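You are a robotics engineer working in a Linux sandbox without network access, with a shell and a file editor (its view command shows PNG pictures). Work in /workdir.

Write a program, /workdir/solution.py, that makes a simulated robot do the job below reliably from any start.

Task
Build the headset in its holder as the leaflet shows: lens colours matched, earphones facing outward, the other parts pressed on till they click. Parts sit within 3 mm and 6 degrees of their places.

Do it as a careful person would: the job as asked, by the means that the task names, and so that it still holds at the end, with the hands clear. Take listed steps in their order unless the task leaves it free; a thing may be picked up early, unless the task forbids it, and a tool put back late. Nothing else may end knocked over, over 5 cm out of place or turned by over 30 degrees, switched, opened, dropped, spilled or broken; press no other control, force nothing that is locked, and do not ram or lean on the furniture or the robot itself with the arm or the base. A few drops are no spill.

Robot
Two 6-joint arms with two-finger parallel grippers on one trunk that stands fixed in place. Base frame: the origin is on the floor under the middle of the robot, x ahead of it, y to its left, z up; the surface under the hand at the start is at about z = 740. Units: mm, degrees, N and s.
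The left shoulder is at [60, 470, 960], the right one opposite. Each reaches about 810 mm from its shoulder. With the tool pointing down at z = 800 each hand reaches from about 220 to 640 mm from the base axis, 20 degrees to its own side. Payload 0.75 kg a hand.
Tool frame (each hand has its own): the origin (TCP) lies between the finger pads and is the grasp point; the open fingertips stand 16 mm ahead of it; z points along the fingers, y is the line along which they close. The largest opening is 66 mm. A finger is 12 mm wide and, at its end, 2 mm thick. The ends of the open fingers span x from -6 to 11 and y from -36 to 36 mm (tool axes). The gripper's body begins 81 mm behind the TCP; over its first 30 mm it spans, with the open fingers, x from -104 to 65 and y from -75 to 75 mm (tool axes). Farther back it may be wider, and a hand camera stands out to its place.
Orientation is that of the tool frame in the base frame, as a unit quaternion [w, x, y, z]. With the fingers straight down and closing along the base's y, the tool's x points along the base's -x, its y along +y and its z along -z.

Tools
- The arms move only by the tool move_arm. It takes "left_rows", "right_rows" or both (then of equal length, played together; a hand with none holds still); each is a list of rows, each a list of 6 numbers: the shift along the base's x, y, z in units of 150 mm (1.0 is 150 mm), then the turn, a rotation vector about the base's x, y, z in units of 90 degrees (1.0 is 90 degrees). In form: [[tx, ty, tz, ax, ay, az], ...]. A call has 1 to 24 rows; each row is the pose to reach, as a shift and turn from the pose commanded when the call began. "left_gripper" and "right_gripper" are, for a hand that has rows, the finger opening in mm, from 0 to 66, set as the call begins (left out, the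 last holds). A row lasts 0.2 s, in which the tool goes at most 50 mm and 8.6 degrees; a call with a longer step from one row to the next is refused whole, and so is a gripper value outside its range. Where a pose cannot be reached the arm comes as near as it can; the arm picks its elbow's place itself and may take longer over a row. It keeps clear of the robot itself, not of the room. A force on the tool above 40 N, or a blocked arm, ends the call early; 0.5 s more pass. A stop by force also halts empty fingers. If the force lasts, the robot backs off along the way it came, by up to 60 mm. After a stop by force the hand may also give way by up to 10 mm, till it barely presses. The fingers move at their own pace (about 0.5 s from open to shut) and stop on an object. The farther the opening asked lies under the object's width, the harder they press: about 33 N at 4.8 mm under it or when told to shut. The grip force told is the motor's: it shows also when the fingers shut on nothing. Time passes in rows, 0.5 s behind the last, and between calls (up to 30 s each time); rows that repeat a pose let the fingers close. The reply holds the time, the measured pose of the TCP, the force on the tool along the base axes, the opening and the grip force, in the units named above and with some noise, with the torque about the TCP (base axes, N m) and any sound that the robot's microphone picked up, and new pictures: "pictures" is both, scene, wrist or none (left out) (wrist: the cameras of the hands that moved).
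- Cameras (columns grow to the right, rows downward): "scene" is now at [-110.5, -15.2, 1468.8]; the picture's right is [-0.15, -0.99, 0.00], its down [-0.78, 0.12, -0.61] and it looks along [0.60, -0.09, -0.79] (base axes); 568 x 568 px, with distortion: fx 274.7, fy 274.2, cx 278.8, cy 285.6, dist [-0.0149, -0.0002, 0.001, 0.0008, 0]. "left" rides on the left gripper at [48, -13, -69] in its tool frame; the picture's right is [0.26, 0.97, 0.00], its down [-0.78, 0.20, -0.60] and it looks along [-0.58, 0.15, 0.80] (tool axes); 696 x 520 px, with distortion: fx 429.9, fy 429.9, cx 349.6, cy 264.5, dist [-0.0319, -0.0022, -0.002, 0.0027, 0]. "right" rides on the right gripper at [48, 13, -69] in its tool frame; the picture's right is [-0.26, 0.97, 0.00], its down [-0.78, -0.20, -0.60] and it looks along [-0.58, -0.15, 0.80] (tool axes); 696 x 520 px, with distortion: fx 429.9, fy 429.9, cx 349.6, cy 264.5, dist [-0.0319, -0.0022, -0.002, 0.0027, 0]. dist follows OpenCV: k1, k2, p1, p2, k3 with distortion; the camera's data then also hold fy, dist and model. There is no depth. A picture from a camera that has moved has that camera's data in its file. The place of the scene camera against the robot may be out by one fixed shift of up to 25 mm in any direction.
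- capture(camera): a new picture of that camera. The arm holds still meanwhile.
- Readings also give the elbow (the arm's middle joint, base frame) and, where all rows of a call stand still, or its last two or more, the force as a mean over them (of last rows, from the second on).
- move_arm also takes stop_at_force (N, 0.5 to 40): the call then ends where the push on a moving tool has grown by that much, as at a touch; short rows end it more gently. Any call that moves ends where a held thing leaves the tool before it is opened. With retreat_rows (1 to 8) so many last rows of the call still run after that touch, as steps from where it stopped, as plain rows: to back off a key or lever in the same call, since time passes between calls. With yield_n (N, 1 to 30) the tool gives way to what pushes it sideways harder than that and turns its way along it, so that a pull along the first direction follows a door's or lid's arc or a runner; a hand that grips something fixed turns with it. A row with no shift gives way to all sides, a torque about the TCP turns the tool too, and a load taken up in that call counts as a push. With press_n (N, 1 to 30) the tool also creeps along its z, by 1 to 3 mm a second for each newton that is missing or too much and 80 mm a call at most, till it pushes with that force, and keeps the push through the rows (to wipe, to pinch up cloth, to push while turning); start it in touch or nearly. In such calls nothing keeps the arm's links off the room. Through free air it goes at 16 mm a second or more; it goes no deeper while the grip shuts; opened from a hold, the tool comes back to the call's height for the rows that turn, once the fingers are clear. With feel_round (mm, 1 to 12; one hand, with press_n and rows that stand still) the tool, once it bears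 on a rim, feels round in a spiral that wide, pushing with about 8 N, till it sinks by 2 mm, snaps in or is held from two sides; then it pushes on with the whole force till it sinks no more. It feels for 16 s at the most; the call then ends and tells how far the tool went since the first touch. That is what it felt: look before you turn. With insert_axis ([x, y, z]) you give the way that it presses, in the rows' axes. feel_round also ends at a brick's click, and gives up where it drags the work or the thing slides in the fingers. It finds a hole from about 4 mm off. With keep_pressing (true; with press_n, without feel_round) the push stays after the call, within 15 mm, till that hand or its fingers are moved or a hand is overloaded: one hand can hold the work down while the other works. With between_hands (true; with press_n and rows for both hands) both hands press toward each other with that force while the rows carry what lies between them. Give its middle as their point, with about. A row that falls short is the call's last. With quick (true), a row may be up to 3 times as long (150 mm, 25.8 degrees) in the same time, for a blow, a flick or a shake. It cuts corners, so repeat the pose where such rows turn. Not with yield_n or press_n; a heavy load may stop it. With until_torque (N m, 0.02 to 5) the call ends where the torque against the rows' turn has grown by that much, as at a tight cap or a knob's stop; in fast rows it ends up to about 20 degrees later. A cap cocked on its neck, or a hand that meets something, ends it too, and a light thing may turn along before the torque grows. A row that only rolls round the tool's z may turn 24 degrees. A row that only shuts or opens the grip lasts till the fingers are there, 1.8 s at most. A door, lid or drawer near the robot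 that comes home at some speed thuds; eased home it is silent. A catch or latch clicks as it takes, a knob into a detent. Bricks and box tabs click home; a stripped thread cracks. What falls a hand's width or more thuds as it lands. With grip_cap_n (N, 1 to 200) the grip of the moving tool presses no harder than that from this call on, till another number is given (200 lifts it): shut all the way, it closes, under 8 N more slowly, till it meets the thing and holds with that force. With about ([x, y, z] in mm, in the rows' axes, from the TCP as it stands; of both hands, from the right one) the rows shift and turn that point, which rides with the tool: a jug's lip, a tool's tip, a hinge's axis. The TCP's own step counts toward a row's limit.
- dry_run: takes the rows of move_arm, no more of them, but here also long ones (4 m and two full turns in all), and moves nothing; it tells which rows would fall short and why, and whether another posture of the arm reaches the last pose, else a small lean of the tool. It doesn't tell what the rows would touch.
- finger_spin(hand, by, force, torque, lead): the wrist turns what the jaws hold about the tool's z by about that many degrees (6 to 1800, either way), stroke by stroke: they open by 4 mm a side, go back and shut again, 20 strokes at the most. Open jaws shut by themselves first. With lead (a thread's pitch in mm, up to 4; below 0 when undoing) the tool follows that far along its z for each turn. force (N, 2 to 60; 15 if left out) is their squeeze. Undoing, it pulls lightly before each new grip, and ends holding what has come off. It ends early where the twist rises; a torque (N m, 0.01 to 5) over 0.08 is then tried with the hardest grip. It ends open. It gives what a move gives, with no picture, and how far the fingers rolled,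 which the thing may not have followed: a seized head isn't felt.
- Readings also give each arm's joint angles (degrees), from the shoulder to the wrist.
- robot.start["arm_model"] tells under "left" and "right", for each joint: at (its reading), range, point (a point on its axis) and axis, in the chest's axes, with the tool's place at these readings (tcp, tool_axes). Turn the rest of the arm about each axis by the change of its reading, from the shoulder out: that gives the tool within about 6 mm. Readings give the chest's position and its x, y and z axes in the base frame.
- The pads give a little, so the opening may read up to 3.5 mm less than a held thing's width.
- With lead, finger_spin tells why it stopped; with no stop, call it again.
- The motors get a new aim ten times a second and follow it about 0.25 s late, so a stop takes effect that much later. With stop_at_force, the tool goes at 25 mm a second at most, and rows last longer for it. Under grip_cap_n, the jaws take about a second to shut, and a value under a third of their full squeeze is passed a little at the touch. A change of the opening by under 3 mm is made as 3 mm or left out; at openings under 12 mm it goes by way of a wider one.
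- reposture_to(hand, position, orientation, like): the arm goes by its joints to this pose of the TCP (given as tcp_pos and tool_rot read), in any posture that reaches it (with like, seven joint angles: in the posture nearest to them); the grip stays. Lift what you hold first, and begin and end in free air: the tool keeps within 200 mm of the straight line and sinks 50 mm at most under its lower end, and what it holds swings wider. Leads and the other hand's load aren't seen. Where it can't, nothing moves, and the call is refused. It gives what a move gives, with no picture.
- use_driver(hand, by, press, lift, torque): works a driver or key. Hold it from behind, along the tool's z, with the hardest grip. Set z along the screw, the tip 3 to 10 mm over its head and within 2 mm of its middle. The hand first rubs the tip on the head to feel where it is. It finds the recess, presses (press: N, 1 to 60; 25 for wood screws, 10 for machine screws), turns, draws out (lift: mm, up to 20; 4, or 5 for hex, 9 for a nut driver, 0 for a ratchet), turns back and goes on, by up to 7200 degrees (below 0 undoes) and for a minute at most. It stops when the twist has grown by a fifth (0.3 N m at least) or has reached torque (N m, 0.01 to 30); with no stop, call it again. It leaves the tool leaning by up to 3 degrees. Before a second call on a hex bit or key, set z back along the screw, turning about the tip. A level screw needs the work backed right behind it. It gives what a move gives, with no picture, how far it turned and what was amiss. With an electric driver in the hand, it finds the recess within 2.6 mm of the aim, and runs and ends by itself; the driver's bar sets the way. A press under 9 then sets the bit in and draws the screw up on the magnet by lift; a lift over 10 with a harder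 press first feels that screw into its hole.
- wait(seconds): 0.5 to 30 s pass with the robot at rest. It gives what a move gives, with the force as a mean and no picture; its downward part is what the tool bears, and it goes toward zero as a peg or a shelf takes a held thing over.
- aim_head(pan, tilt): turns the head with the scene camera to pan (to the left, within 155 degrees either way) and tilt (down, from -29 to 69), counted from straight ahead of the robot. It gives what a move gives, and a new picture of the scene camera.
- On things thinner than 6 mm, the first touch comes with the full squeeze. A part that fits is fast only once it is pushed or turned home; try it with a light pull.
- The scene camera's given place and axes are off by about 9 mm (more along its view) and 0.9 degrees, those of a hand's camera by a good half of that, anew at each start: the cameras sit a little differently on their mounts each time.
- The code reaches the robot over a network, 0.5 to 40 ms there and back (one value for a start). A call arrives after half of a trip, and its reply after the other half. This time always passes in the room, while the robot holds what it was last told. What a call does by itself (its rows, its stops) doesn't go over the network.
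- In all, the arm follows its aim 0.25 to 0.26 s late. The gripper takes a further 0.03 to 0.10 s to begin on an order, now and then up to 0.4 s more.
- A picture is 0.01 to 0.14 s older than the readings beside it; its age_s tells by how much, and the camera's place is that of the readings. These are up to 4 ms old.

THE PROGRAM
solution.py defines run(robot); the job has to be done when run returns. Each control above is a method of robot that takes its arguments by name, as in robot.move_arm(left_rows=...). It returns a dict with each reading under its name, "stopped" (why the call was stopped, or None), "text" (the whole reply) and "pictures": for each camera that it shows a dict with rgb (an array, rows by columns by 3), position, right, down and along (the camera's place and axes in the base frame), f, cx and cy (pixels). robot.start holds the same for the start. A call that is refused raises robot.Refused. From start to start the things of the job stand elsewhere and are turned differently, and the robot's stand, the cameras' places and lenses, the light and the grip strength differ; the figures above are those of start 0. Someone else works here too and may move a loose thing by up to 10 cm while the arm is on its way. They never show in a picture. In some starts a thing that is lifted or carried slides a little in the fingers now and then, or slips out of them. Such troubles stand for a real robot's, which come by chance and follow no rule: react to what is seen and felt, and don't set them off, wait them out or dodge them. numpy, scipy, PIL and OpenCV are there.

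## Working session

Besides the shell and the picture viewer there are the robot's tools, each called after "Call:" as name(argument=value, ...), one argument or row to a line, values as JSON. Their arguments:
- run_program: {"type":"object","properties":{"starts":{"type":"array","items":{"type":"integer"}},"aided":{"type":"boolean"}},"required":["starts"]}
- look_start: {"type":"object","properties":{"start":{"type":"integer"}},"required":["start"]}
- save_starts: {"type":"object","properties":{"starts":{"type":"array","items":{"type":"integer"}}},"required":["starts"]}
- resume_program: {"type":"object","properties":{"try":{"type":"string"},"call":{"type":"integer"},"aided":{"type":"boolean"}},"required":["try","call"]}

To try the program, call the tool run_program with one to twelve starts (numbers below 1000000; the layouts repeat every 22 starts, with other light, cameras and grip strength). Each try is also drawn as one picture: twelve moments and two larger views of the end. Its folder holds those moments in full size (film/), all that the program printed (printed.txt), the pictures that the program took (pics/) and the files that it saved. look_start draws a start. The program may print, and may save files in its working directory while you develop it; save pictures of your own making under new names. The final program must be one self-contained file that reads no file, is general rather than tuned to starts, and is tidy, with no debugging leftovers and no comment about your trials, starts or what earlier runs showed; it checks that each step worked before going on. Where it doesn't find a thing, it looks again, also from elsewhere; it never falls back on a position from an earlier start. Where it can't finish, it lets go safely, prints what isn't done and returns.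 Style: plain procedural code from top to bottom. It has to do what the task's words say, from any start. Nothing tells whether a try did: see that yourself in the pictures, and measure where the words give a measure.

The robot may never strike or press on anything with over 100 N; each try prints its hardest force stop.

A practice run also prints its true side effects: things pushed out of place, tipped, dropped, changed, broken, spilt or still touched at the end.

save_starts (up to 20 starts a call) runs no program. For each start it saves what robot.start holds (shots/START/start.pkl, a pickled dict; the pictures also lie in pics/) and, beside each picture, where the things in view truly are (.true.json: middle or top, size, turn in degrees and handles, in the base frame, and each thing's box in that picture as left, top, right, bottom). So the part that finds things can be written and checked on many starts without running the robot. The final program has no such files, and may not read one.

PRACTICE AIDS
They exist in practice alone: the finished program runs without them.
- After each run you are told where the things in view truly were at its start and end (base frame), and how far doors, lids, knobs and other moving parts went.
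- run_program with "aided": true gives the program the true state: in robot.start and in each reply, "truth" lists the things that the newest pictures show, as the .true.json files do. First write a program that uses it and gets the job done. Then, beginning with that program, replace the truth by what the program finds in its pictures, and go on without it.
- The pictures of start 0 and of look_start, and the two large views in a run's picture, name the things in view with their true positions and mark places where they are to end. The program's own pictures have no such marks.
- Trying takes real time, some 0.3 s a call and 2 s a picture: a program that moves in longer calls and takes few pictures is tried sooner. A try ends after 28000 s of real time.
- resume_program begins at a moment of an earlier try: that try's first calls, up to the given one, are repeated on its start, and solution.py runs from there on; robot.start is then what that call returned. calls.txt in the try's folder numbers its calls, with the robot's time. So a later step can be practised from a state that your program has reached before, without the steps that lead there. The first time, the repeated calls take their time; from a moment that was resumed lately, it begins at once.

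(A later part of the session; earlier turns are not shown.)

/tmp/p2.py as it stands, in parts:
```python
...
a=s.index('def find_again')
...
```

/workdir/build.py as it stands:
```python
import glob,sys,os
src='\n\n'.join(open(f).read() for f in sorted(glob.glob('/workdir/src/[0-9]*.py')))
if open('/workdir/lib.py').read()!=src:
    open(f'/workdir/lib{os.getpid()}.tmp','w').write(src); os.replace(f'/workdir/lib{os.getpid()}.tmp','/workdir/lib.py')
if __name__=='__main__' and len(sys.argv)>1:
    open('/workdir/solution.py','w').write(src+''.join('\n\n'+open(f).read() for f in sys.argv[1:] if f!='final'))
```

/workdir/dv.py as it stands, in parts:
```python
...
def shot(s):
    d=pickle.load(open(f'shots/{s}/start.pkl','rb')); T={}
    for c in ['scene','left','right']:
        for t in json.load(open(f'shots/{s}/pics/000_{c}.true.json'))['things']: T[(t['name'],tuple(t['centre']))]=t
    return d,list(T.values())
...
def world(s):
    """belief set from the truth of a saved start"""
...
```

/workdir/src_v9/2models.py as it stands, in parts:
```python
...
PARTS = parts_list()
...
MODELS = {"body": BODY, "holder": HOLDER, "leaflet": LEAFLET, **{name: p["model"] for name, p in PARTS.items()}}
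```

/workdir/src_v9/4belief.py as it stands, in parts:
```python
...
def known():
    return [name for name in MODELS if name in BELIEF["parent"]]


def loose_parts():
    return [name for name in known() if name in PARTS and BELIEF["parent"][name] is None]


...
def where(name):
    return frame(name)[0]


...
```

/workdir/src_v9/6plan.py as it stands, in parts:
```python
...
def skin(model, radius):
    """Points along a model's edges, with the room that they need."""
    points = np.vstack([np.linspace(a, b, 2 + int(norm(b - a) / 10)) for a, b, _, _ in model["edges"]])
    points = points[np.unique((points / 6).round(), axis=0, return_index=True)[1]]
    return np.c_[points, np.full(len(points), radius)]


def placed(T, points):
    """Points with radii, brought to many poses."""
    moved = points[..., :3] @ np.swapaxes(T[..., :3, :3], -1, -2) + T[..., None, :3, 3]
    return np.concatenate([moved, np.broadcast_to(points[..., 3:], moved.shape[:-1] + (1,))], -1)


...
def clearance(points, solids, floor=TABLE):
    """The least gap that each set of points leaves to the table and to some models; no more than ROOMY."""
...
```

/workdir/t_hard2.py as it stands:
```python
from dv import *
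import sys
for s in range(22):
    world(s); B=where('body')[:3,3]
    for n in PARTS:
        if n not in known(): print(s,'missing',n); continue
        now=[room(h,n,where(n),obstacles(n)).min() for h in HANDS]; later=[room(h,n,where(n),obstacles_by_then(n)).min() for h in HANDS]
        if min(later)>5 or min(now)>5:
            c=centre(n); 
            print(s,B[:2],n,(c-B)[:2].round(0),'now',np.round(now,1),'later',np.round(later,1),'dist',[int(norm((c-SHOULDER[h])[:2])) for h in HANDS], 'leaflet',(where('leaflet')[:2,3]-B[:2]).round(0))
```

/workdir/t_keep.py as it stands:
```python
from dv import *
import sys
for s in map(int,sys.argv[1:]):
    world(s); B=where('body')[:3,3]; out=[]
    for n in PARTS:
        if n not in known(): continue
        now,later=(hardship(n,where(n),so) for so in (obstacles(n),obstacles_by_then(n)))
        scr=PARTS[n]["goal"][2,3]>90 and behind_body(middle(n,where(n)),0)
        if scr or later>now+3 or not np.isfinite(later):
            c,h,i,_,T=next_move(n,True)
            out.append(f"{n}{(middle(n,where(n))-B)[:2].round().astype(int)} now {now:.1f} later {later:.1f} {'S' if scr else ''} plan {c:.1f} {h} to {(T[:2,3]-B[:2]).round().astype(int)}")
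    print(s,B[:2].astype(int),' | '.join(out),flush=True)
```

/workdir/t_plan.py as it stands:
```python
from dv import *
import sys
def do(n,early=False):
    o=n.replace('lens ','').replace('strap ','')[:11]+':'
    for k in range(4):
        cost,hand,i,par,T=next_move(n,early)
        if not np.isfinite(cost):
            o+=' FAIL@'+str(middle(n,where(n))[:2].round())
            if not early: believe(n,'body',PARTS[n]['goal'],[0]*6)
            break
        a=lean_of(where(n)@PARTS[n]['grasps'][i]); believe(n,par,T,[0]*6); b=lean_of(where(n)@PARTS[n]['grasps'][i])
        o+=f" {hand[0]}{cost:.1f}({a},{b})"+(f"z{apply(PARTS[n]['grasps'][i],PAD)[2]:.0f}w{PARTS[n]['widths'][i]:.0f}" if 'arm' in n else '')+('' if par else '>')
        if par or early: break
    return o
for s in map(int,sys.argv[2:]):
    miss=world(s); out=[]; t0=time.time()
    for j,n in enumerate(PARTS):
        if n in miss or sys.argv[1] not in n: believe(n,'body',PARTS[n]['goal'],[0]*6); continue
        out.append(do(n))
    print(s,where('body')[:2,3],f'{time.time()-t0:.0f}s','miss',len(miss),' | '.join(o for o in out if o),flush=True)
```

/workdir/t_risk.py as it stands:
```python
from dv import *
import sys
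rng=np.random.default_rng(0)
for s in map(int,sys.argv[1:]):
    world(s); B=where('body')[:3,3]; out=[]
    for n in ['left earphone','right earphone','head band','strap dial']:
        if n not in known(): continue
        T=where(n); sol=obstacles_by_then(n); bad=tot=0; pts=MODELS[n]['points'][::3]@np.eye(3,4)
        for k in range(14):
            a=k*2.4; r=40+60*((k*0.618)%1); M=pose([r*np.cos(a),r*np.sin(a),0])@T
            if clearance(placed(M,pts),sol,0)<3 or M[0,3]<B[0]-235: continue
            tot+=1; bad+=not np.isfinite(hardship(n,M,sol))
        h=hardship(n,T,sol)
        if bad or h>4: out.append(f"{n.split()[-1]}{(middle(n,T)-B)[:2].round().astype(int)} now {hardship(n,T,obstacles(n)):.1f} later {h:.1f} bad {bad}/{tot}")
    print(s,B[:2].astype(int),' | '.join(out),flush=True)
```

```bash
cd /workdir; sed -n 58,400p src/1core.py; cat src/3arm.py
```

```text
def box(x0, x1, y0, y1, z0, z1):
    return np.array([(x, y, z) for x in (x0, x1) for y in (y0, y1) for z in (z0, z1)], float)


def slab(half_x, half_y, z0, z1, x=0.0, y=0.0):
    return box(x - half_x, x + half_x, y - half_y, y + half_y, z0, z1)


def drum(*levels, y=0.0, sides=32):
    """Points of a round solid, from (radius, z) levels."""
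    a = np.arange(sides) * 2 * np.pi / sides
    return np.array([(r * np.cos(t), y + r * np.sin(t), z) for r, z in levels for t in a])


def rounded(half_x, half_y, radius, *levels):
    """Points of a slab with round corners, from (inset, z) levels."""
    return np.array([(sx * (half_x - radius + (radius - inset) * np.cos(t)), sy * (half_y - radius + (radius - inset) * np.sin(t)), z)
                     for inset, z in levels for sx in (-1, 1) for sy in (-1, 1) for t in np.radians([0, 22.5, 45, 67.5, 90])])


def hull(points):
    """Planes (outward normal, offset) and edges (two ends, two face normals) of a convex body."""
    h = ConvexHull(points)
    normal = h.equations[:, :3]
    edges = [(*points[np.delete(h.simplices[i], k)], normal[i], normal[j])
             for i in range(len(normal)) for k, j in enumerate(h.neighbors[i]) if j > i and normal[i] @ normal[j] < 0.9999]
    distinct = np.unique(h.equations.round(3) + 0.0, axis=0, return_index=True)[1]
    return h.equations[distinct], np.array(edges)


def shape(*solids):
    """A model made of (colour, points) or (colour, points, points of a hole through it) convex solids."""
    made, edges = [], []
    for colour, points, *hole in solids:
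        planes, own = hull(points)
        edges.append(own)
        made.append({"colour": np.array(colour, float), "points": points, "planes": planes, "hole": None})
        if hole:
            walls, own = hull(hole[0])
            made[-1]["hole"] = walls[norm(walls[:, None] - planes).min(1) > 0.01]
            edges.append(own)
    return {"solids": made, "edges": np.concatenate(edges), "points": np.vstack([s["points"] for s in made])}


# ---------------------------------------------------------------- pictures


def prepare(picture):
    """A picture freed of distortion, in brightness and two colour-difference channels."""
    K = np.array([[picture["f"], 0, picture["cx"]], [0, picture["fy"], picture["cy"]], [0, 0, 1]])
    height, width = picture["rgb"].shape[:2]
    maps = cv2.initUndistortRectifyMap(K, np.array(picture["dist"], float), None, K, (width, height), cv2.CV_32FC1)
    rgb = cv2.remap(picture["rgb"].astype(np.float32), *maps, cv2.INTER_LINEAR, borderMode=cv2.BORDER_REPLICATE)
    told = pose(picture["position"], Rotation.from_matrix(np.c_[picture["right"], picture["down"], picture["along"]]).as_matrix())
    return {"rgb": rgb, "ycc": cv2.GaussianBlur(rgb @ CHANNELS.T, (0, 0), 0.7), "f": K[[0, 1], [0, 1]], "c": K[:2, 2],
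            "size": np.array([width, height]), "told": told}


CHANNELS = np.array([[0.33, 0.34, 0.33], [0.8, 0, -0.8], [-0.6, 1.2, -0.6]], np.float32)
WOOD = np.array([185.0, 155.0, 95.0])


def project(view, points):
    return points[..., :2] / np.maximum(points[..., 2:], 1e-3) * view["f"] + view["c"]


def rays(view, pixels):
    return np.concatenate([(pixels - view["c"]) / view["f"], np.ones(pixels.shape[:-1] + (1,))], -1)


def sample(image, pixels):
    """An image's values at rows of pixels."""
    if not pixels.size:
        return np.zeros(pixels.shape[:2] + image.shape[2:], np.float32)
    return cv2.remap(image, pixels.astype(np.float32), None, cv2.INTER_LINEAR, borderMode=cv2.BORDER_REPLICATE)


def crossing(planes, origin, directions):
    """Depths at which rays enter and leave a convex body, and the faces there."""
    along = directions @ planes[:, :3].T
    depth = -(planes[:, :3] @ origin + planes[:, 3]) / np.where(np.abs(along) < 1e-9, 1e-9, along)
    entering, leaving = np.where(along <= -1e-9, depth, -np.inf), np.where(along > -1e-9, depth, np.inf)
    return entering.max(1), leaving.min(1), entering.argmax(1), leaving.argmin(1)


def cast(view, scene, up, pixels):
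    """Depth, index in the scene and expected colour at some pixels; the scene lists (model, pose in the camera)."""
    directions = rays(view, pixels)
    depth, owner, colour = np.full(len(pixels), 1e4), np.full(len(pixels), -1), np.tile(WOOD, (len(pixels), 1))
    for index, (model, T) in enumerate(scene):
        origin, own_up = inv(T)[:3, 3], up @ T[:3, :3]
        near = covered(view, apply(T, model["points"]), pixels, np.arange(len(pixels)))
        for solid in model["solids"] if len(near) else ():
            at = covered(view, apply(T, solid["points"]), pixels, near)
            if not len(at):
                continue
            d = directions[at] @ T[:3, :3]
            enter, leave, face, _ = crossing(solid["planes"], origin, d)
            light = 0.72 + 0.28 * (solid["planes"][face, :3] @ own_up)
            if solid["hole"] is not None:
                hole_in, hole_out, _, face = crossing(solid["hole"], origin, d)
                hollow = (hole_in <= enter) & (enter < hole_out)
                enter = np.where(hollow, hole_out, enter)
                light = np.where(hollow, 0.55 - 0.2 * (solid["hole"][face, :3] @ own_up), light)
            hit = (enter < leave) & (enter > 1) & (enter < depth[at])
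            depth[at[hit]], owner[at[hit]], colour[at[hit]] = enter[hit], index, light[hit, None] * solid["colour"]
    return depth, owner, colour


def covered(view, points, pixels, among):
    """Those of the pixels that lie in the box round the picture of some points."""
    if points[:, 2].max() < 1:
        return among[:0]
    if points[:, 2].min() < 1:
        return among
    corners, p = project(view, points), pixels[among]
    low, high = corners.min(0), corners.max(0)
    return among[(p[:, 0] >= low[0]) & (p[:, 0] <= high[0]) & (p[:, 1] >= low[1]) & (p[:, 1] <= high[1])]


def outline(view, scene, up, wanted, spacing=7.0):
    """Points on the visible edges of the wanted scene members, each with the colour steps expected across it."""
    found = []
    for index in wanted:
        model, T = scene[index]
        a, b, n1, n2 = model["edges"].transpose(1, 0, 2)
        sight = a - inv(T)[:3, 3]
        shown = ((n1 * n2).sum(1) < 0.75) | ((n1 * sight).sum(1) * (n2 * sight).sum(1) < 0)
        a, b = a[shown], b[shown]
        distance = np.maximum(np.minimum(apply(T, a)[:, 2], apply(T, b)[:, 2]), 50)
        ends = np.cumsum(norm(b - a) * view["f"][0] / distance / spacing)
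        marks = np.arange(0.5, ends[-1])
        edge = np.searchsorted(ends, marks)
        starts = np.r_[0, ends[:-1]]
        points = a[edge] + (b - a)[edge] * ((marks - starts[edge]) / (ends - starts)[edge])[:, None]
        seen = apply(T, points)
        pixels = project(view, seen)
        step = project(view, seen + ((b - a) / norm(b - a)[:, None])[edge] @ T[:3, :3].T * 0.1) - pixels
        good = (seen[:, 2] > 15) & (pixels > 8).all(1) & (pixels < view["size"] - 9).all(1) & (norm(step) * seen[:, 2] > 0.03 * view["f"][0])
        normal = step[:, ::-1] * [1, -1] / (norm(step)[:, None] + 1e-9)
        found.append(np.c_[np.full(len(points), index), points, pixels, normal, seen[:, 2]][good])
    found = np.vstack(found)
    found = found[cast(view, scene, up, found[:, 4:6])[0] > found[:, 8] - 0.7]
    across = found[:, None, 4:6] + found[:, None, 6:8] * np.arange(-4.5, 5)[:, None]
    depth, owner, colour = cast(view, scene, up, across.reshape(-1, 2))
    behind = sample(view["ycc"], found[:, None, 4:6] + found[:, None, 6:8] * np.repeat([-7, 7], 5)[:, None])
    colour = np.where(owner.reshape(-1, 10, 1) < 0, behind, colour.reshape(-1, 10, 3) @ CHANNELS.T)
    steps = np.diff(colour, axis=1)
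    hidden = ((owner.reshape(-1, 10) != found[:, :1]) & (depth.reshape(-1, 10) < found[:, 8:] - 3)).any(1)
    keep = (norm(steps[:, 4]) > 7) & (norm(steps[:, 4]) > 0.3 * norm(steps).max(1)) & ~hidden
    found, steps, colour, owner = found[keep], steps[keep], colour[keep], owner.reshape(-1, 10)[keep]
    # Between two colours of like brightness, the light decides which is the darker: there brightness counts for little,
    # but before a background of about the same hue it is all there is, and a step either way will do.
    contrast, hue_step = np.abs(np.log(colour[:, 5, 0] / colour[:, 4, 0])), norm(steps[:, 4, 1:])
    either_way = (owner[:, 4:6] < 0).any(1) & (contrast < 0.5) & (hue_step < 45)
    steps[either_way] = np.outer(np.arange(9) == 4, [25, 0, 0])
    gain = np.ones((len(found), 3))
    gain[:, 0] = np.where(either_way, 1, np.clip(np.maximum(contrast / 0.8, 1.5 - hue_step / 30), 0.25, 1))
    blur = np.exp(-0.5 * ((np.arange(9)[:, None] - np.arange(9)) / 1.15) ** 2) / 2.88
    return {"owner": found[:, 0].astype(int), "points": found[:, 1:4], "pixels": found[:, 4:6], "normal": found[:, 6:8], "gain": gain,
            "either way": either_way, "steps": np.einsum("jk,nkc->njc", blur, steps) * PROFILE[:, None] * gain[:, None]}


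PROFILE = np.exp(-0.5 * (np.arange(-4, 5) / 3.0) ** 2)


def edge_matches(view, edges, reach):
    """For each outline point the three best shifts along its normal (pixels), and how alike the picture is there."""
    tangent = edges["normal"][:, ::-1] * [1, -1]
    line = edges["pixels"][:, None] + edges["normal"][:, None] * np.arange(-reach - 5.5, reach + 6)[:, None]
    colour = sum(sample(view["ycc"], line + tangent[:, None] * k) for k in (-2, 0, 2)) / 3 * edges["gain"][:, None]
    windows = np.lib.stride_tricks.sliding_window_view(np.diff(colour, axis=1), 9, axis=1) * PROFILE
    expected = np.sqrt((edges["steps"] ** 2).sum((1, 2)))[:, None]
    response = np.einsum("nsck,nkc->ns", windows, edges["steps"]) / expected
    response = np.where(edges["either way"][:, None], np.abs(response), response)
    alike = response / np.sqrt((windows ** 2).sum((2, 3)) + (0.2 * expected) ** 2 + 2)
    left, middle, right = response[:, :-2], response[:, 1:-1], response[:, 2:]
    peak = np.where((middle > left) & (middle >= right), np.maximum(alike[:, 1:-1], 0), 0)
    shift = np.arange(-reach, reach + 1) + np.clip(0.5 * (right - left) / np.maximum(2 * middle - left - right, 1e-6), -1, 1)
    best = np.argsort(-peak, axis=1)[:, :3]
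    return np.take_along_axis(shift, best, 1), np.take_along_axis(peak, best, 1)


def pull(shifts, alike, predicted, spread):
    """The shift that each point asks for, given the predicted one, and the trust in it."""
    weight = alike ** 3 * np.exp(-0.5 * ((shifts - predicted[:, None]) / spread) ** 2)
    total = weight.sum(1)
    return (weight * shifts).sum(1) / (total + 1e-9), total / (total + 0.12)


def pixel_slopes(view, T, points, normal):
    """Change of each point's place along its normal (pixels) with a nudge of its model's pose in the camera."""
    seen = apply(T, points)
    g = normal * view["f"] / seen[:, 2:]
    g = np.c_[g, -(g * seen[:, :2]).sum(1) / seen[:, 2]]
    return np.c_[g, np.radians(np.cross(seen - T[:3, 3], g))]


def best_shift(view, edges, reach, stride=2):
    """The shift of a whole outline (pixels) at which the picture is most like it, and how alike."""
    if stride not in view:
        smooth = cv2.GaussianBlur(view["ycc"], (0, 0), 0.8 * stride)[::stride, ::stride]
        slope = np.concatenate([np.gradient(smooth, axis=1), np.gradient(smooth, axis=0)], 2)
        view[stride] = slope / np.sqrt((slope ** 2).sum(2, keepdims=True) + 6.0 ** 2)
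    n = int(reach / stride)
    step = edges["steps"][:, 2:7].sum(1)
    step /= np.sqrt((step ** 2).sum(1, keepdims=True) + 12.0 ** 2)
    wanted = np.c_[step * edges["normal"][:, :1], step * edges["normal"][:, 1:]].astype(np.float32)
    corner = np.round(edges["pixels"] / stride).astype(int)
    low, high = corner.min(0), corner.max(0) + 1
    field = np.pad(view[stride], ((n, n + 1), (n, n + 1), (0, 0)))[low[1]:high[1] + 2 * n, low[0]:high[0] + 2 * n]
    score = sum(field[y:y + 2 * n + 1, x:x + 2 * n + 1] @ w for (x, y), w in zip(corner - low, wanted)) / norm(wanted).sum()
    y, x = np.unravel_index(score.argmax(), score.shape)
    return np.array([x - n, y - n], float) * stride, score[y, x]
# ---------------------------------------------------------------- the arms

HANDS = ("left", "right")
SHOULDER = {"left": np.array([60, 470, 960.0]), "right": np.array([60, -470, 960.0])}
MIRROR = {"left": np.array([-1, 1, 1, -1, 1, -1]), "right": np.ones(6)}
UPPER_ARM, FOREARM, HAND_LENGTH, ELBOW_BEND = 305.94, 300.0, 199.7, 11.31


def links(hand, q):
    """The frames of the six joints and of the tool, counted from the shoulder."""
    q = q * MIRROR[hand]
    steps = [turn("z", q[0]), turn("y", q[1] + ELBOW_BEND), pose(UPPER_ARM * Z) @ turn("y", q[2] - ELBOW_BEND),
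             pose(FOREARM * Z) @ turn("z", q[3]), turn("y", q[4]), turn("z", q[5]), pose(HAND_LENGTH * Z)]
    return np.array(list(itertools.accumulate(steps, np.matmul)))


def read_pose(hand, q):
    """The pose that the robot tells for these joint angles."""
    return pose(SHOULDER[hand]) @ links(hand, q)[6]


def joint_slopes(hand, q, point=None):
    """The nudge of the tool, or of a point that rides with it, for one degree at each joint."""
    frames = links(hand, q)
    axes = frames[range(6), :3, [2, 1, 1, 2, 1, 2]] * MIRROR[hand][:, None]
    lever = (frames[6, :3, 3] if point is None else point) - frames[:6, :3, 3]
    return np.c_[np.radians(np.cross(axes, lever)), axes].T


def angles_for(hand, T):
    """Joint angles for one or many tool poses counted from the shoulder; out of reach, the elbow is straight."""
    wrist = T[..., :3, 3] - HAND_LENGTH * T[..., :3, 2]
    d = np.clip(norm(wrist), 50, UPPER_ARM + FOREARM - 0.1)
    swing, slope = np.arctan2(wrist[..., 1], wrist[..., 0]), np.arctan2(norm(wrist[..., :2]), wrist[..., 2])
    upper = slope - np.arccos((UPPER_ARM ** 2 + d ** 2 - FOREARM ** 2) / (2 * UPPER_ARM * d))
    fore = slope + np.arccos((FOREARM ** 2 + d ** 2 - UPPER_ARM ** 2) / (2 * FOREARM * d))
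    c, s, cf, sf = np.cos(swing), np.sin(swing), np.cos(fore), np.sin(fore)
    W = np.stack([c * cf, s * cf, -sf, -s, c, 0 * c, c * sf, s * sf, cf], -1).reshape(c.shape + (3, 3)) @ T[..., :3, :3]
    q = np.stack([swing, upper, fore - upper, np.arctan2(W[..., 1, 2], W[..., 0, 2]), np.arccos(np.clip(W[..., 2, 2], -1, 1)),
                  np.arctan2(W[..., 2, 1], -W[..., 2, 0])], -1)
    return (np.degrees(q) + [0, -ELBOW_BEND, ELBOW_BEND, 0, 0, 0]) * MIRROR[hand]


def sag(hand, q):
    """Degrees by which the arm's own weight pulls each joint off its command."""
    frames = links(hand, q)
    weights = [(2, 7.85, 0.7 * frames[2, :3, 3]), (3, 7.36, apply(frames[2], 0.55 * FOREARM * Z)),
               (5, 1.18, apply(frames[5], 45 * Z)), (6, 7.06, apply(frames[5], [-8, 0, 95]))]
    torque = sum(-np.degrees(joint_slopes(hand, q, point)[2]) * newtons / 1000 * (np.arange(6) < carried_by)
                 for carried_by, newtons, point in weights)
    return torque * [0, 0.135, 0.135, 0.9, 0.5, 0]


def resting_aim(hand, q):
    """The commanded pose with which an arm rests at these joint angles, as at the start and after a stop."""
    return read_pose(hand, q - sag(hand, q))


def told_pose(reply, hand):
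    return pose(reply[f"{hand}_tcp_pos"], Rotation.from_quat(np.roll(reply[f"{hand}_tool_rot"], -1)).as_matrix())


def told_angles(reply, hand):
    """The joint angles, sharpened with the more finely told pose of the tool."""
    q = np.delete(reply[f"{hand}_joint angles"], 2)
    scale = np.array([0.08] * 3 + [0.04] * 3)
    slopes = np.vstack([joint_slopes(hand, q) / scale[:, None], np.eye(6) / 0.04])
    return q + np.linalg.lstsq(slopes, np.r_[between(read_pose(hand, q), told_pose(reply, hand)) / scale, np.zeros(6)], rcond=None)[0]
```

```bash
cd /workdir; cat src/4belief.py; tail -8 src/5find.py; python3 -m pyflakes lib.py 2>&1 | head; python3 - <<'E'
import ast,re
s=open('lib.py').read(); t=ast.parse(s)
names=[]
for n in t.body:
    if isinstance(n,(ast.FunctionDef,ast.ClassDef)): names.append(n.name)
    elif isinstance(n,ast.Assign):
        for x in n.targets: names+=[y.id for y in ast.walk(x) if isinstance(y,ast.Name)]
print([n for n in names if len(re.findall(r'\b'+n+r'\b',s))<2], [n for n in set(names) if names.count(n)>1])
for f in t.body:
    if isinstance(f,ast.FunctionDef):
        loads={y.id for y in ast.walk(f) if isinstance(y,ast.Name) and isinstance(y.ctx,ast.Load)}
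        st={y.id for y in ast.walk(f) if isinstance(y,ast.Name) and isinstance(y.ctx,ast.Store)}|{a.arg for a in f.args.args}
        if st-loads-{'_'}: print(f.name,st-loads-{'_'})
print(max(map(len,s.split('\n'))),sum(len(l)>140 for l in s.split('\n')),len(s))
E
```

```text
# ---------------------------------------------------------------- what is believed: one Kalman filter over all poses

FRAMES = [hand + kind for hand in HANDS for kind in (" base", "", " camera")] + ["scene camera", *MODELS]
SLOT = {name: slice(6 * i, 6 * i + 6) for i, name in enumerate(FRAMES + [hand + " joints" for hand in HANDS])}
STATES = 6 * len(SLOT)
DRIFT = np.array([0.5] * 3 + [0.1] * 3)
BELIEF = {}
ARM = {}


def believe(name, parent, T, spread):
    """Starts a frame anew: its pose in its parent, and the doubt about it (mm and degrees)."""
    BELIEF["parent"][name], BELIEF["pose"][name] = parent, T
    BELIEF["cov"][SLOT[name]] = BELIEF["cov"][:, SLOT[name]] = 0
    doubt(name, spread)


def doubt(name, spread, pivot=None):
    """Adds doubt about a frame: shifts along its parent's axes, and turns about its origin or a pivot."""
    slopes = np.diag(np.array(spread, float))
    if pivot is not None:
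        slopes = carried(slopes, pose(pivot), BELIEF["pose"][name])
    BELIEF["cov"][SLOT[name], SLOT[name]] += slopes @ slopes.T


def forget(name):
    BELIEF["parent"].pop(name, None)


def known():
    return [name for name in MODELS if name in BELIEF["parent"]]


def loose_parts():
    return [name for name in known() if name in PARTS and BELIEF["parent"][name] is None]


def carried(slopes, source, target):
    """Slopes of a frame's nudge, turned into those of another frame that rides with it."""
    return np.vstack([slopes[:3] + np.radians(np.cross(slopes[3:].T, target[:3, 3] - source[:3, 3])).T, slopes[3:]])


def turned(T, slopes):
    return np.vstack([T[:3, :3] @ slopes[:3], T[:3, :3] @ slopes[3:]])


def frame(name):
    """A frame's pose in the room, and the slopes of its nudge with the filter's states."""
    if name is None:
        return np.eye(4), np.zeros((6, STATES))
    above, slopes = frame(BELIEF["parent"][name])
    if name in HANDS:
        q, base = ARM[name]["q"] + BELIEF["joints"][name], above
        above = base @ links(name, q)[6]
        slopes = carried(slopes, base, above)
        slopes[:, SLOT[name + " joints"]] = turned(base, joint_slopes(name, q))
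    T = above @ BELIEF["pose"][name]
    slopes = carried(slopes, above, T)
    slopes[:, SLOT[name]] = turned(above, np.eye(6))
    return T, slopes


def where(name):
    return frame(name)[0]


def relative(name, other):
    """The pose of one frame in another, and its slopes."""
    (T, slopes), (O, others) = frame(name), frame(other)
    return inv(O) @ T, turned(inv(O), slopes - carried(others, O, T))


def attach(name, parent, spread):
    """Lets a thing ride with another frame from now on."""
    change = np.eye(STATES)
    BELIEF["pose"][name], change[SLOT[name]] = relative(name, parent)
    BELIEF["parent"][name], BELIEF["cov"] = parent, change @ BELIEF["cov"] @ change.T
    doubt(name, spread)


def moved_by(hand, travel):
    """What the arm's model leaves unexplained changes slowly along the hand's way."""
    kept, slot = np.exp(-travel / 300), SLOT[hand]
    BELIEF["pose"][hand] = nudged(np.eye(4), kept * between(np.eye(4), BELIEF["pose"][hand]))
    BELIEF["cov"][slot] *= kept
    BELIEF["cov"][:, slot] *= kept
    doubt(hand, DRIFT * np.sqrt(1.02 - kept ** 2))


def shift_belief(start, step):
    BELIEF["pose"] = {name: nudged(T, step[SLOT[name]]) for name, T in start["pose"].items()}
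    BELIEF["joints"] = {hand: q + step[SLOT[hand + " joints"]] for hand, q in start["joints"].items()}


def weigh(cov, slopes, weight, misses):
    """The filter's step and new covariance after some measurements."""
    cov = np.linalg.solve(np.eye(STATES) + cov @ (slopes.T * weight) @ slopes, cov)
    return cov @ (slopes.T @ (weight * misses)), (cov + cov.T) / 2


def constrain(name, other, wanted, spread):
    """Takes in that a frame has a certain pose in another, within some spread."""
    T, slopes = relative(name, other)
    step, BELIEF["cov"] = weigh(BELIEF["cov"], slopes, 1 / np.square(spread, dtype=float), between(T, wanted))
    shift_belief(BELIEF, step)


def begin_belief(start):
    BELIEF.update(parent={}, pose={}, joints={}, cov=np.zeros((STATES, STATES)))
    for hand in HANDS:
        q = told_angles(start, hand)
        ARM[hand] = {"q": q, "width": start[f"{hand}_gripper_width"], "aim": resting_aim(hand, q), "bias": np.zeros(6), "push": 0.0}
        BELIEF["joints"][hand] = np.zeros(6)
        doubt(hand + " joints", [1, 1, 1, 2, 2, 2])
        believe(hand + " base", None, pose(SHOULDER[hand]), [4, 4, 4, 0.3, 0.3, 0.3])
        believe(hand, hand + " base", np.eye(4), DRIFT)
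        believe(hand + " camera", hand, inv(told_pose(start, hand)) @ prepare(start["pictures"][hand])["told"], [5, 5, 5, 0.5, 0.5, 0.5])


def tool_at(hand, q):
    """Where the tool truly is when the joints read so."""
    return BELIEF["pose"][hand + " base"] @ links(hand, q + BELIEF["joints"][hand])[6] @ BELIEF["pose"][hand]


def reading_for(hand, T):
    """What the joints read when the tool truly has this pose."""
    return angles_for(hand, inv(BELIEF["pose"][hand + " base"]) @ T @ inv(BELIEF["pose"][hand])) - BELIEF["joints"][hand]


# ---------------------------------------------------------------- measuring in pictures


@functools.lru_cache(maxsize=64)
def fingers_model(width):
    return shape(*[(FINGER_BLACK, points * [1, side, 1] + side * width / 2 * Y) for side in (1, -1) for points in FINGER])


def arm_solids(hand):
    """The fingers, the palm and the forearm, each with its pose."""
    forearm = where(hand + " base") @ links(hand, ARM[hand]["q"] + BELIEF["joints"][hand])[3]
    return [(fingers_model(round(ARM[hand]["width"], 1)), where(hand)), (PALM, where(hand)), (FOREARM_MODEL, forearm)]


def scene_of(camera):
    """Names of all that may show in a camera's picture, and their models with poses in the camera."""
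    to_camera = inv(where(camera))
    members = [("table", TABLE_TOP, pose(where("body")[:3, 3] if known() else 0))] + [(name, MODELS[name], where(name)) for name in known()]
    for hand in HANDS:
        members += [(hand, *solid) for solid in arm_solids(hand)[:1 if camera == hand + " camera" else 3]]
    return [m[0] for m in members], [(model, to_camera @ T) for _, model, T in members], to_camera[:3, 2]


def outline_slopes(view, camera, names):
    """The outline points of the named things, and the slopes of their places with the filter's states."""
    members, scene, up = scene_of(camera)
    edges = outline(view, scene, up, [members.index(name) for name in names])
    slopes, owned = np.zeros((len(edges["owner"]), STATES)), {}
    for name in names:
        owned[name] = own = edges["owner"] == members.index(name)
        T, moves = relative(name, camera)
        slopes[own] = pixel_slopes(view, T, edges["points"][own], edges["normal"][own]) @ moves
    return edges, slopes, owned


def unsure(slopes, cov):
    """How many pixels an outline may be off."""
    return np.sqrt(((slopes @ cov) * slopes).sum() / max(len(slopes), 1))


def best_draw(view, edges, slopes, cov):
    """The shifts of an outline's points for the best of many poses drawn from the belief."""
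    spread = unsure(slopes, cov)
    shifts, alike = edge_matches(view, edges, int(min(3.5 * spread, 80)))
    values, vectors = np.linalg.eigh(slopes @ cov @ slopes.T)
    draws = np.random.default_rng(0).normal(size=(3000, 6))
    predicted = 1.2 * draws * np.sqrt(np.abs(values[-6:])) @ vectors[:, -6:].T
    score = (alike ** 3 * np.exp(-0.5 * ((shifts - predicted[..., None]) / (1 + spread / 6)) ** 2)).max(2).mean(1)
    return predicted[np.argmax(score - 0.002 * (draws ** 2).sum(1))]


def without_swell(rows, weight, edges, owned):
    """Measurements of outlines, less what it would explain if a small part were drawn a little too wide or narrow all round."""
    for own in (own for name, own in owned.items() if own.any() and name in SMALL):
        outward = np.sign(((edges["pixels"][own] - edges["pixels"][own].mean(0)) * edges["normal"][own]).sum(1))
        total = weight[own].sum() + 1e-9
        rows[own] -= (1 - (1 + 0.7 ** 2 * total) ** -0.5) * np.outer(outward, outward * weight[own] @ rows[own] / total)
    return rows


def fit_picture(view, camera, names):
    """Pulls the belief onto the edges in a picture; tells for each thing in view which share of its outline fits."""
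    start, step, rough = dict(BELIEF), np.zeros(STATES), BELIEF["cov"]
    edges, slopes, owned = outline_slopes(view, camera, names)
    names = sorted((name for name in names if owned[name].sum() >= 12), key=lambda name: -owned[name].sum())
    if not names:
        return {}
    for name, sliding in itertools.product(names, (True, False)):
        own = owned[name]
        spread, mine = unsure(slopes[own], rough), {key: value[own] for key, value in edges.items()}
        if spread < 4 or own.sum() < 12 or sliding and name in HANDS:
            continue
        if sliding:
            asked = mine["normal"] @ best_shift(view, mine, min(4 * spread, 90), 2 + (spread > 12))[0]
        else:
            asked = best_draw(view, mine, slopes[own], rough)
        change, rough = weigh(rough, slopes[own], np.full(own.sum(), (0.15 if sliding else 0.4) / own.sum()), asked)
        step += change
        shift_belief(start, step)
        edges, slopes, owned = outline_slopes(view, camera, names)
    widest = max(unsure(slopes[own], rough) for own in owned.values())
    for reach in (20, 12, 6, 3)[int(widest < 3) + int(widest < 1):]:
        if len(slopes) < 12:
            return dict.fromkeys(names, 0.0)
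        shifts, alike = edge_matches(view, edges, reach)
        drawn = slopes @ step
        share = sum(own / (1 + own.sum() / 60) for own in owned.values())
        for spread in np.maximum(reach / np.array([2, 3, 4]), 1):
            asked, trust = pull(shifts, alike, slopes @ step - drawn, spread)
            weight = trust * share / (0.3 + 0.4 * spread) ** 2
            rows = without_swell(np.c_[slopes, asked + drawn], weight, edges, owned)
            step, BELIEF["cov"] = weigh(start["cov"], rows[:, :-1], weight, rows[:, -1])
        shift_belief(start, step)
        if reach > 3:
            edges, slopes, owned = outline_slopes(view, camera, names)
    return {name: float(trust[own].sum() / max(own.sum(), 12)) for name, own in owned.items()}


def observe(view, camera, names):
    """Takes in a picture, leaving out the things that don't fit it; tells how well each thing in view fits."""
    before, failed = copy.deepcopy(BELIEF), {}
    while True:
        fits = fit_picture(view, camera, [name for name in names if name not in failed]) if len(failed) < len(names) else {}
        bad = {name: fit for name, fit in fits.items() if fit < min(FITS, min(fits.values()) + 0.1)}
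        if not bad:
            return {**fits, **failed}
        failed.update(bad)
        BELIEF.update(copy.deepcopy(before))


FITS = 0.42
    feet = np.stack(np.meshgrid(np.arange(70, 380, 5), np.arange(-260, 260, 8), [0]), -1).reshape(-1, 1, 3)
    best = (0.0, None)
    for yaw in range(-30, 31, 2):
        seen = sample(light, project(view, apply(relative("body", camera)[0], feet + apply(turn("z", yaw), marks))))
        score = seen[:, :len(inside)].mean(1) - seen[:, len(inside):].mean(1)
        best = max(best, (score.max(), pose(feet[score.argmax(), 0]) @ turn("z", yaw)), key=first)
    if best[0] > 0.25:
        believe("leaflet", "body", best[1], [0] * 6)
python3.13: No module named pyflakes
['run'] []
187 13 100207
```

```bash
cd /workdir; wc -l t_keep.py t_plan.py t_pol.py t_hard2.py t_risk.py; cat t_pol.py | head -60; ls shots | wc -l; cat > t_lay.py <<'E'
from dv import *
rows={}
for s in range(22):
    try: d,TR=shot(s)
    except Exception as e: print(s,'no'); continue
    b=[t for t in TR if t['name']=='headset body']
    if not b: print(s,'nobody'); continue
    b=np.array(b[0]['centre'][:2]); rows.setdefault('body',[]).append(b)
    for t in TR:
        if t['name'] in PARTS or t['name'] in('earphone','leaflet'): rows.setdefault(t['name'],[]).append(np.array(t['centre'][:2])-b)
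for k,v in rows.items(): v=np.array(v); print(k,len(v),v.min(0),v.max(0))
import collections; print(collections.Counter(map(tuple,rows['body'])))
E
OMP_NUM_THREADS=1 python3 t_lay.py
```

```text
  12 t_keep.py
  20 t_plan.py
  10 t_pol.py
  10 t_hard2.py
  15 t_risk.py
  67 total
from dv import *
for run,n in (('024_start114',262),('023_start92',278)):
    L,view=load_run(run)
    e=[e for e in L if e[0]=='observe' and e[1]==n][0]; restore(e[4]); v=view(n,e[2])
    members,scene,up=scene_of(e[2])
    ed=outline(v,scene,up,[members.index('left strap arm')])
    s,a=edge_matches(v,ed,3)
    for k in range(0,len(s),7):
        line=ed['pixels'][k]+ed['normal'][k]*np.arange(-7,8,2)[:,None]
        print(ed['pixels'][k].round(),ed['either way'][k],ed['gain'][k,0].round(2),ed['steps'][k].sum(0).round(),s[k,0].round(1),a[k,0].round(2),sample(v['ycc'],line[None])[0,:,0].round(),sample(v['ycc'],line[None])[0,[0,-1],1].round())
40
body 22 [ 447. -115.] [597.  85.]
earphone 44 [-215. -343.] [125. 181.]
nose guard 22 [-225. -290.] [135. 326.]
blue lens barrel 22 [-239.   60.] [117. 336.]
orange lens barrel 22 [-221.  -52.] [ 97. 275.]
blue lens ring 22 [-206. -191.] [151. 346.]
orange lens ring 22 [-214. -230.] [127. 166.]
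face cushion 22 [-136.  190.] [173. 291.]
head band 22 [ -54. -378.] [ 218. -189.]
strap dial 22 [-203. -355.] [127. 221.]
leaflet 2 [ 268. -134.] [310.  67.]
Counter({(np.float64(497.0), np.float64(35.0)): 5, (np.float64(497.0), np.float64(-65.0)): 4, (np.float64(547.0), np.float64(-15.0)): 3, (np.float64(497.0), np.float64(-115.0)): 2, (np.float64(547.0), np.float64(35.0)): 2, (np.float64(447.0), np.float64(-115.0)): 1, (np.float64(547.0), np.float64(85.0)): 1, (np.float64(597.0), np.float64(35.0)): 1, (np.float64(547.0), np.float64(-115.0)): 1, (np.float64(497.0), np.float64(85.0)): 1, (np.float64(497.0), np.float64(-15.0)): 1})
```

```bash
cd /workdir; cat t_keep.py; cat > t_lay2.py <<'E'
from dv import *
ims=[]
cols={'earphone':(0,0,0),'nose guard':(128,128,128),'blue lens barrel':(255,0,0),'orange lens barrel':(0,128,255),'blue lens ring':(255,160,0),'orange lens ring':(0,200,255),'face cushion':(0,128,0),'head band':(200,0,200),'strap dial':(0,0,255)}
A=np.full((560,1000,3),255,np.uint8); B=A.copy(); mind={}
for s in range(22):
    d,TR=shot(s); b=np.array([t for t in TR if t['name']=='headset body'][0]['centre'][:2])
    for t in TR:
        if t['name'] in cols:
            p=np.array(t['centre'][:2]); r=p-b
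            cv2.circle(A,(int(500-r[1]),int(280-r[0])),5,cols[t['name']],-1 if 'ring' not in t['name'] else 2)
            cv2.circle(B,(int(500-p[1]),int(780-p[0])),5,cols[t['name']],-1 if 'ring' not in t['name'] else 2)
    world(s)
    for n in loose_parts():
        P=placed(where(n),skin(MODELS[n],0))
        import lib; lib.ROOMY=100
        g={m:float(clearance(P[None],[(MODELS[m],where(m))],0)[0]) for m in known() if m not in(n,'leaflet')}
        m=min(g,key=g.get); mind.setdefault(n.split()[-1],[]).append((round(g[m]),m.split()[-1][:4]))
cv2.rectangle(A,(500-110,280-63),(500+110,280+63),(0,0,0)); cv2.rectangle(A,(500+156,280),(500+200,280+100),(0,0,0))
cv2.imwrite('v/m.png',np.vstack([A,B]))
for k,v in mind.items(): print(k,sorted(v)[:9])
E
OMP_NUM_THREADS=1 python3 t_lay2.py
```

```text
from dv import *
import sys
for s in map(int,sys.argv[1:]):
    world(s); B=where('body')[:3,3]; out=[]
    for n in PARTS:
        if n not in known(): continue
        now,later=(hardship(n,where(n),so) for so in (obstacles(n),obstacles_by_then(n)))
        scr=PARTS[n]["goal"][2,3]>90 and behind_body(middle(n,where(n)),0)
        if scr or later>now+3 or not np.isfinite(later):
            c,h,i,_,T=next_move(n,True)
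            out.append(f"{n}{(middle(n,where(n))-B)[:2].round().astype(int)} now {now:.1f} later {later:.1f} {'S' if scr else ''} plan {c:.1f} {h} to {(T[:2,3]-B[:2]).round().astype(int)}")
    print(s,B[:2].astype(int),' | '.join(out),flush=True)
guard [(0, 'hold'), (10, 'hold'), (19, 'hold'), (22, 'hold'), (24, 'hold'), (25, 'barr'), (26, 'hold'), (31, 'dial'), (31, 'ring')]
barrel [(18, 'hold'), (22, 'hold'), (25, 'guar'), (25, 'ring'), (26, 'earp'), (28, 'guar'), (28, 'hold'), (30, 'hold'), (32, 'cush')]
ring [(15, 'hold'), (17, 'hold'), (19, 'cush'), (22, 'earp'), (23, 'hold'), (23, 'ring'), (24, 'hold'), (24, 'hold'), (25, 'barr')]
cushion [(11, 'hold'), (23, 'ring'), (24, 'dial'), (29, 'hold'), (30, 'hold'), (30, 'hold'), (31, 'hold'), (33, 'earp'), (34, 'barr')]
earphone [(11, 'hold'), (13, 'hold'), (13, 'hold'), (16, 'hold'), (17, 'hold'), (17, 'hold'), (21, 'band'), (21, 'hold'), (24, 'hold')]
band [(3, 'hold'), (19, 'hold'), (25, 'hold'), (27, 'hold'), (43, 'dial'), (45, 'hold'), (47, 'guar'), (52, 'guar'), (53, 'hold')]
dial [(8, 'hold'), (19, 'hold'), (22, 'hold'), (22, 'hold'), (24, 'guar'), (29, 'earp'), (30, 'hold'), (32, 'hold'), (33, 'guar')]
```

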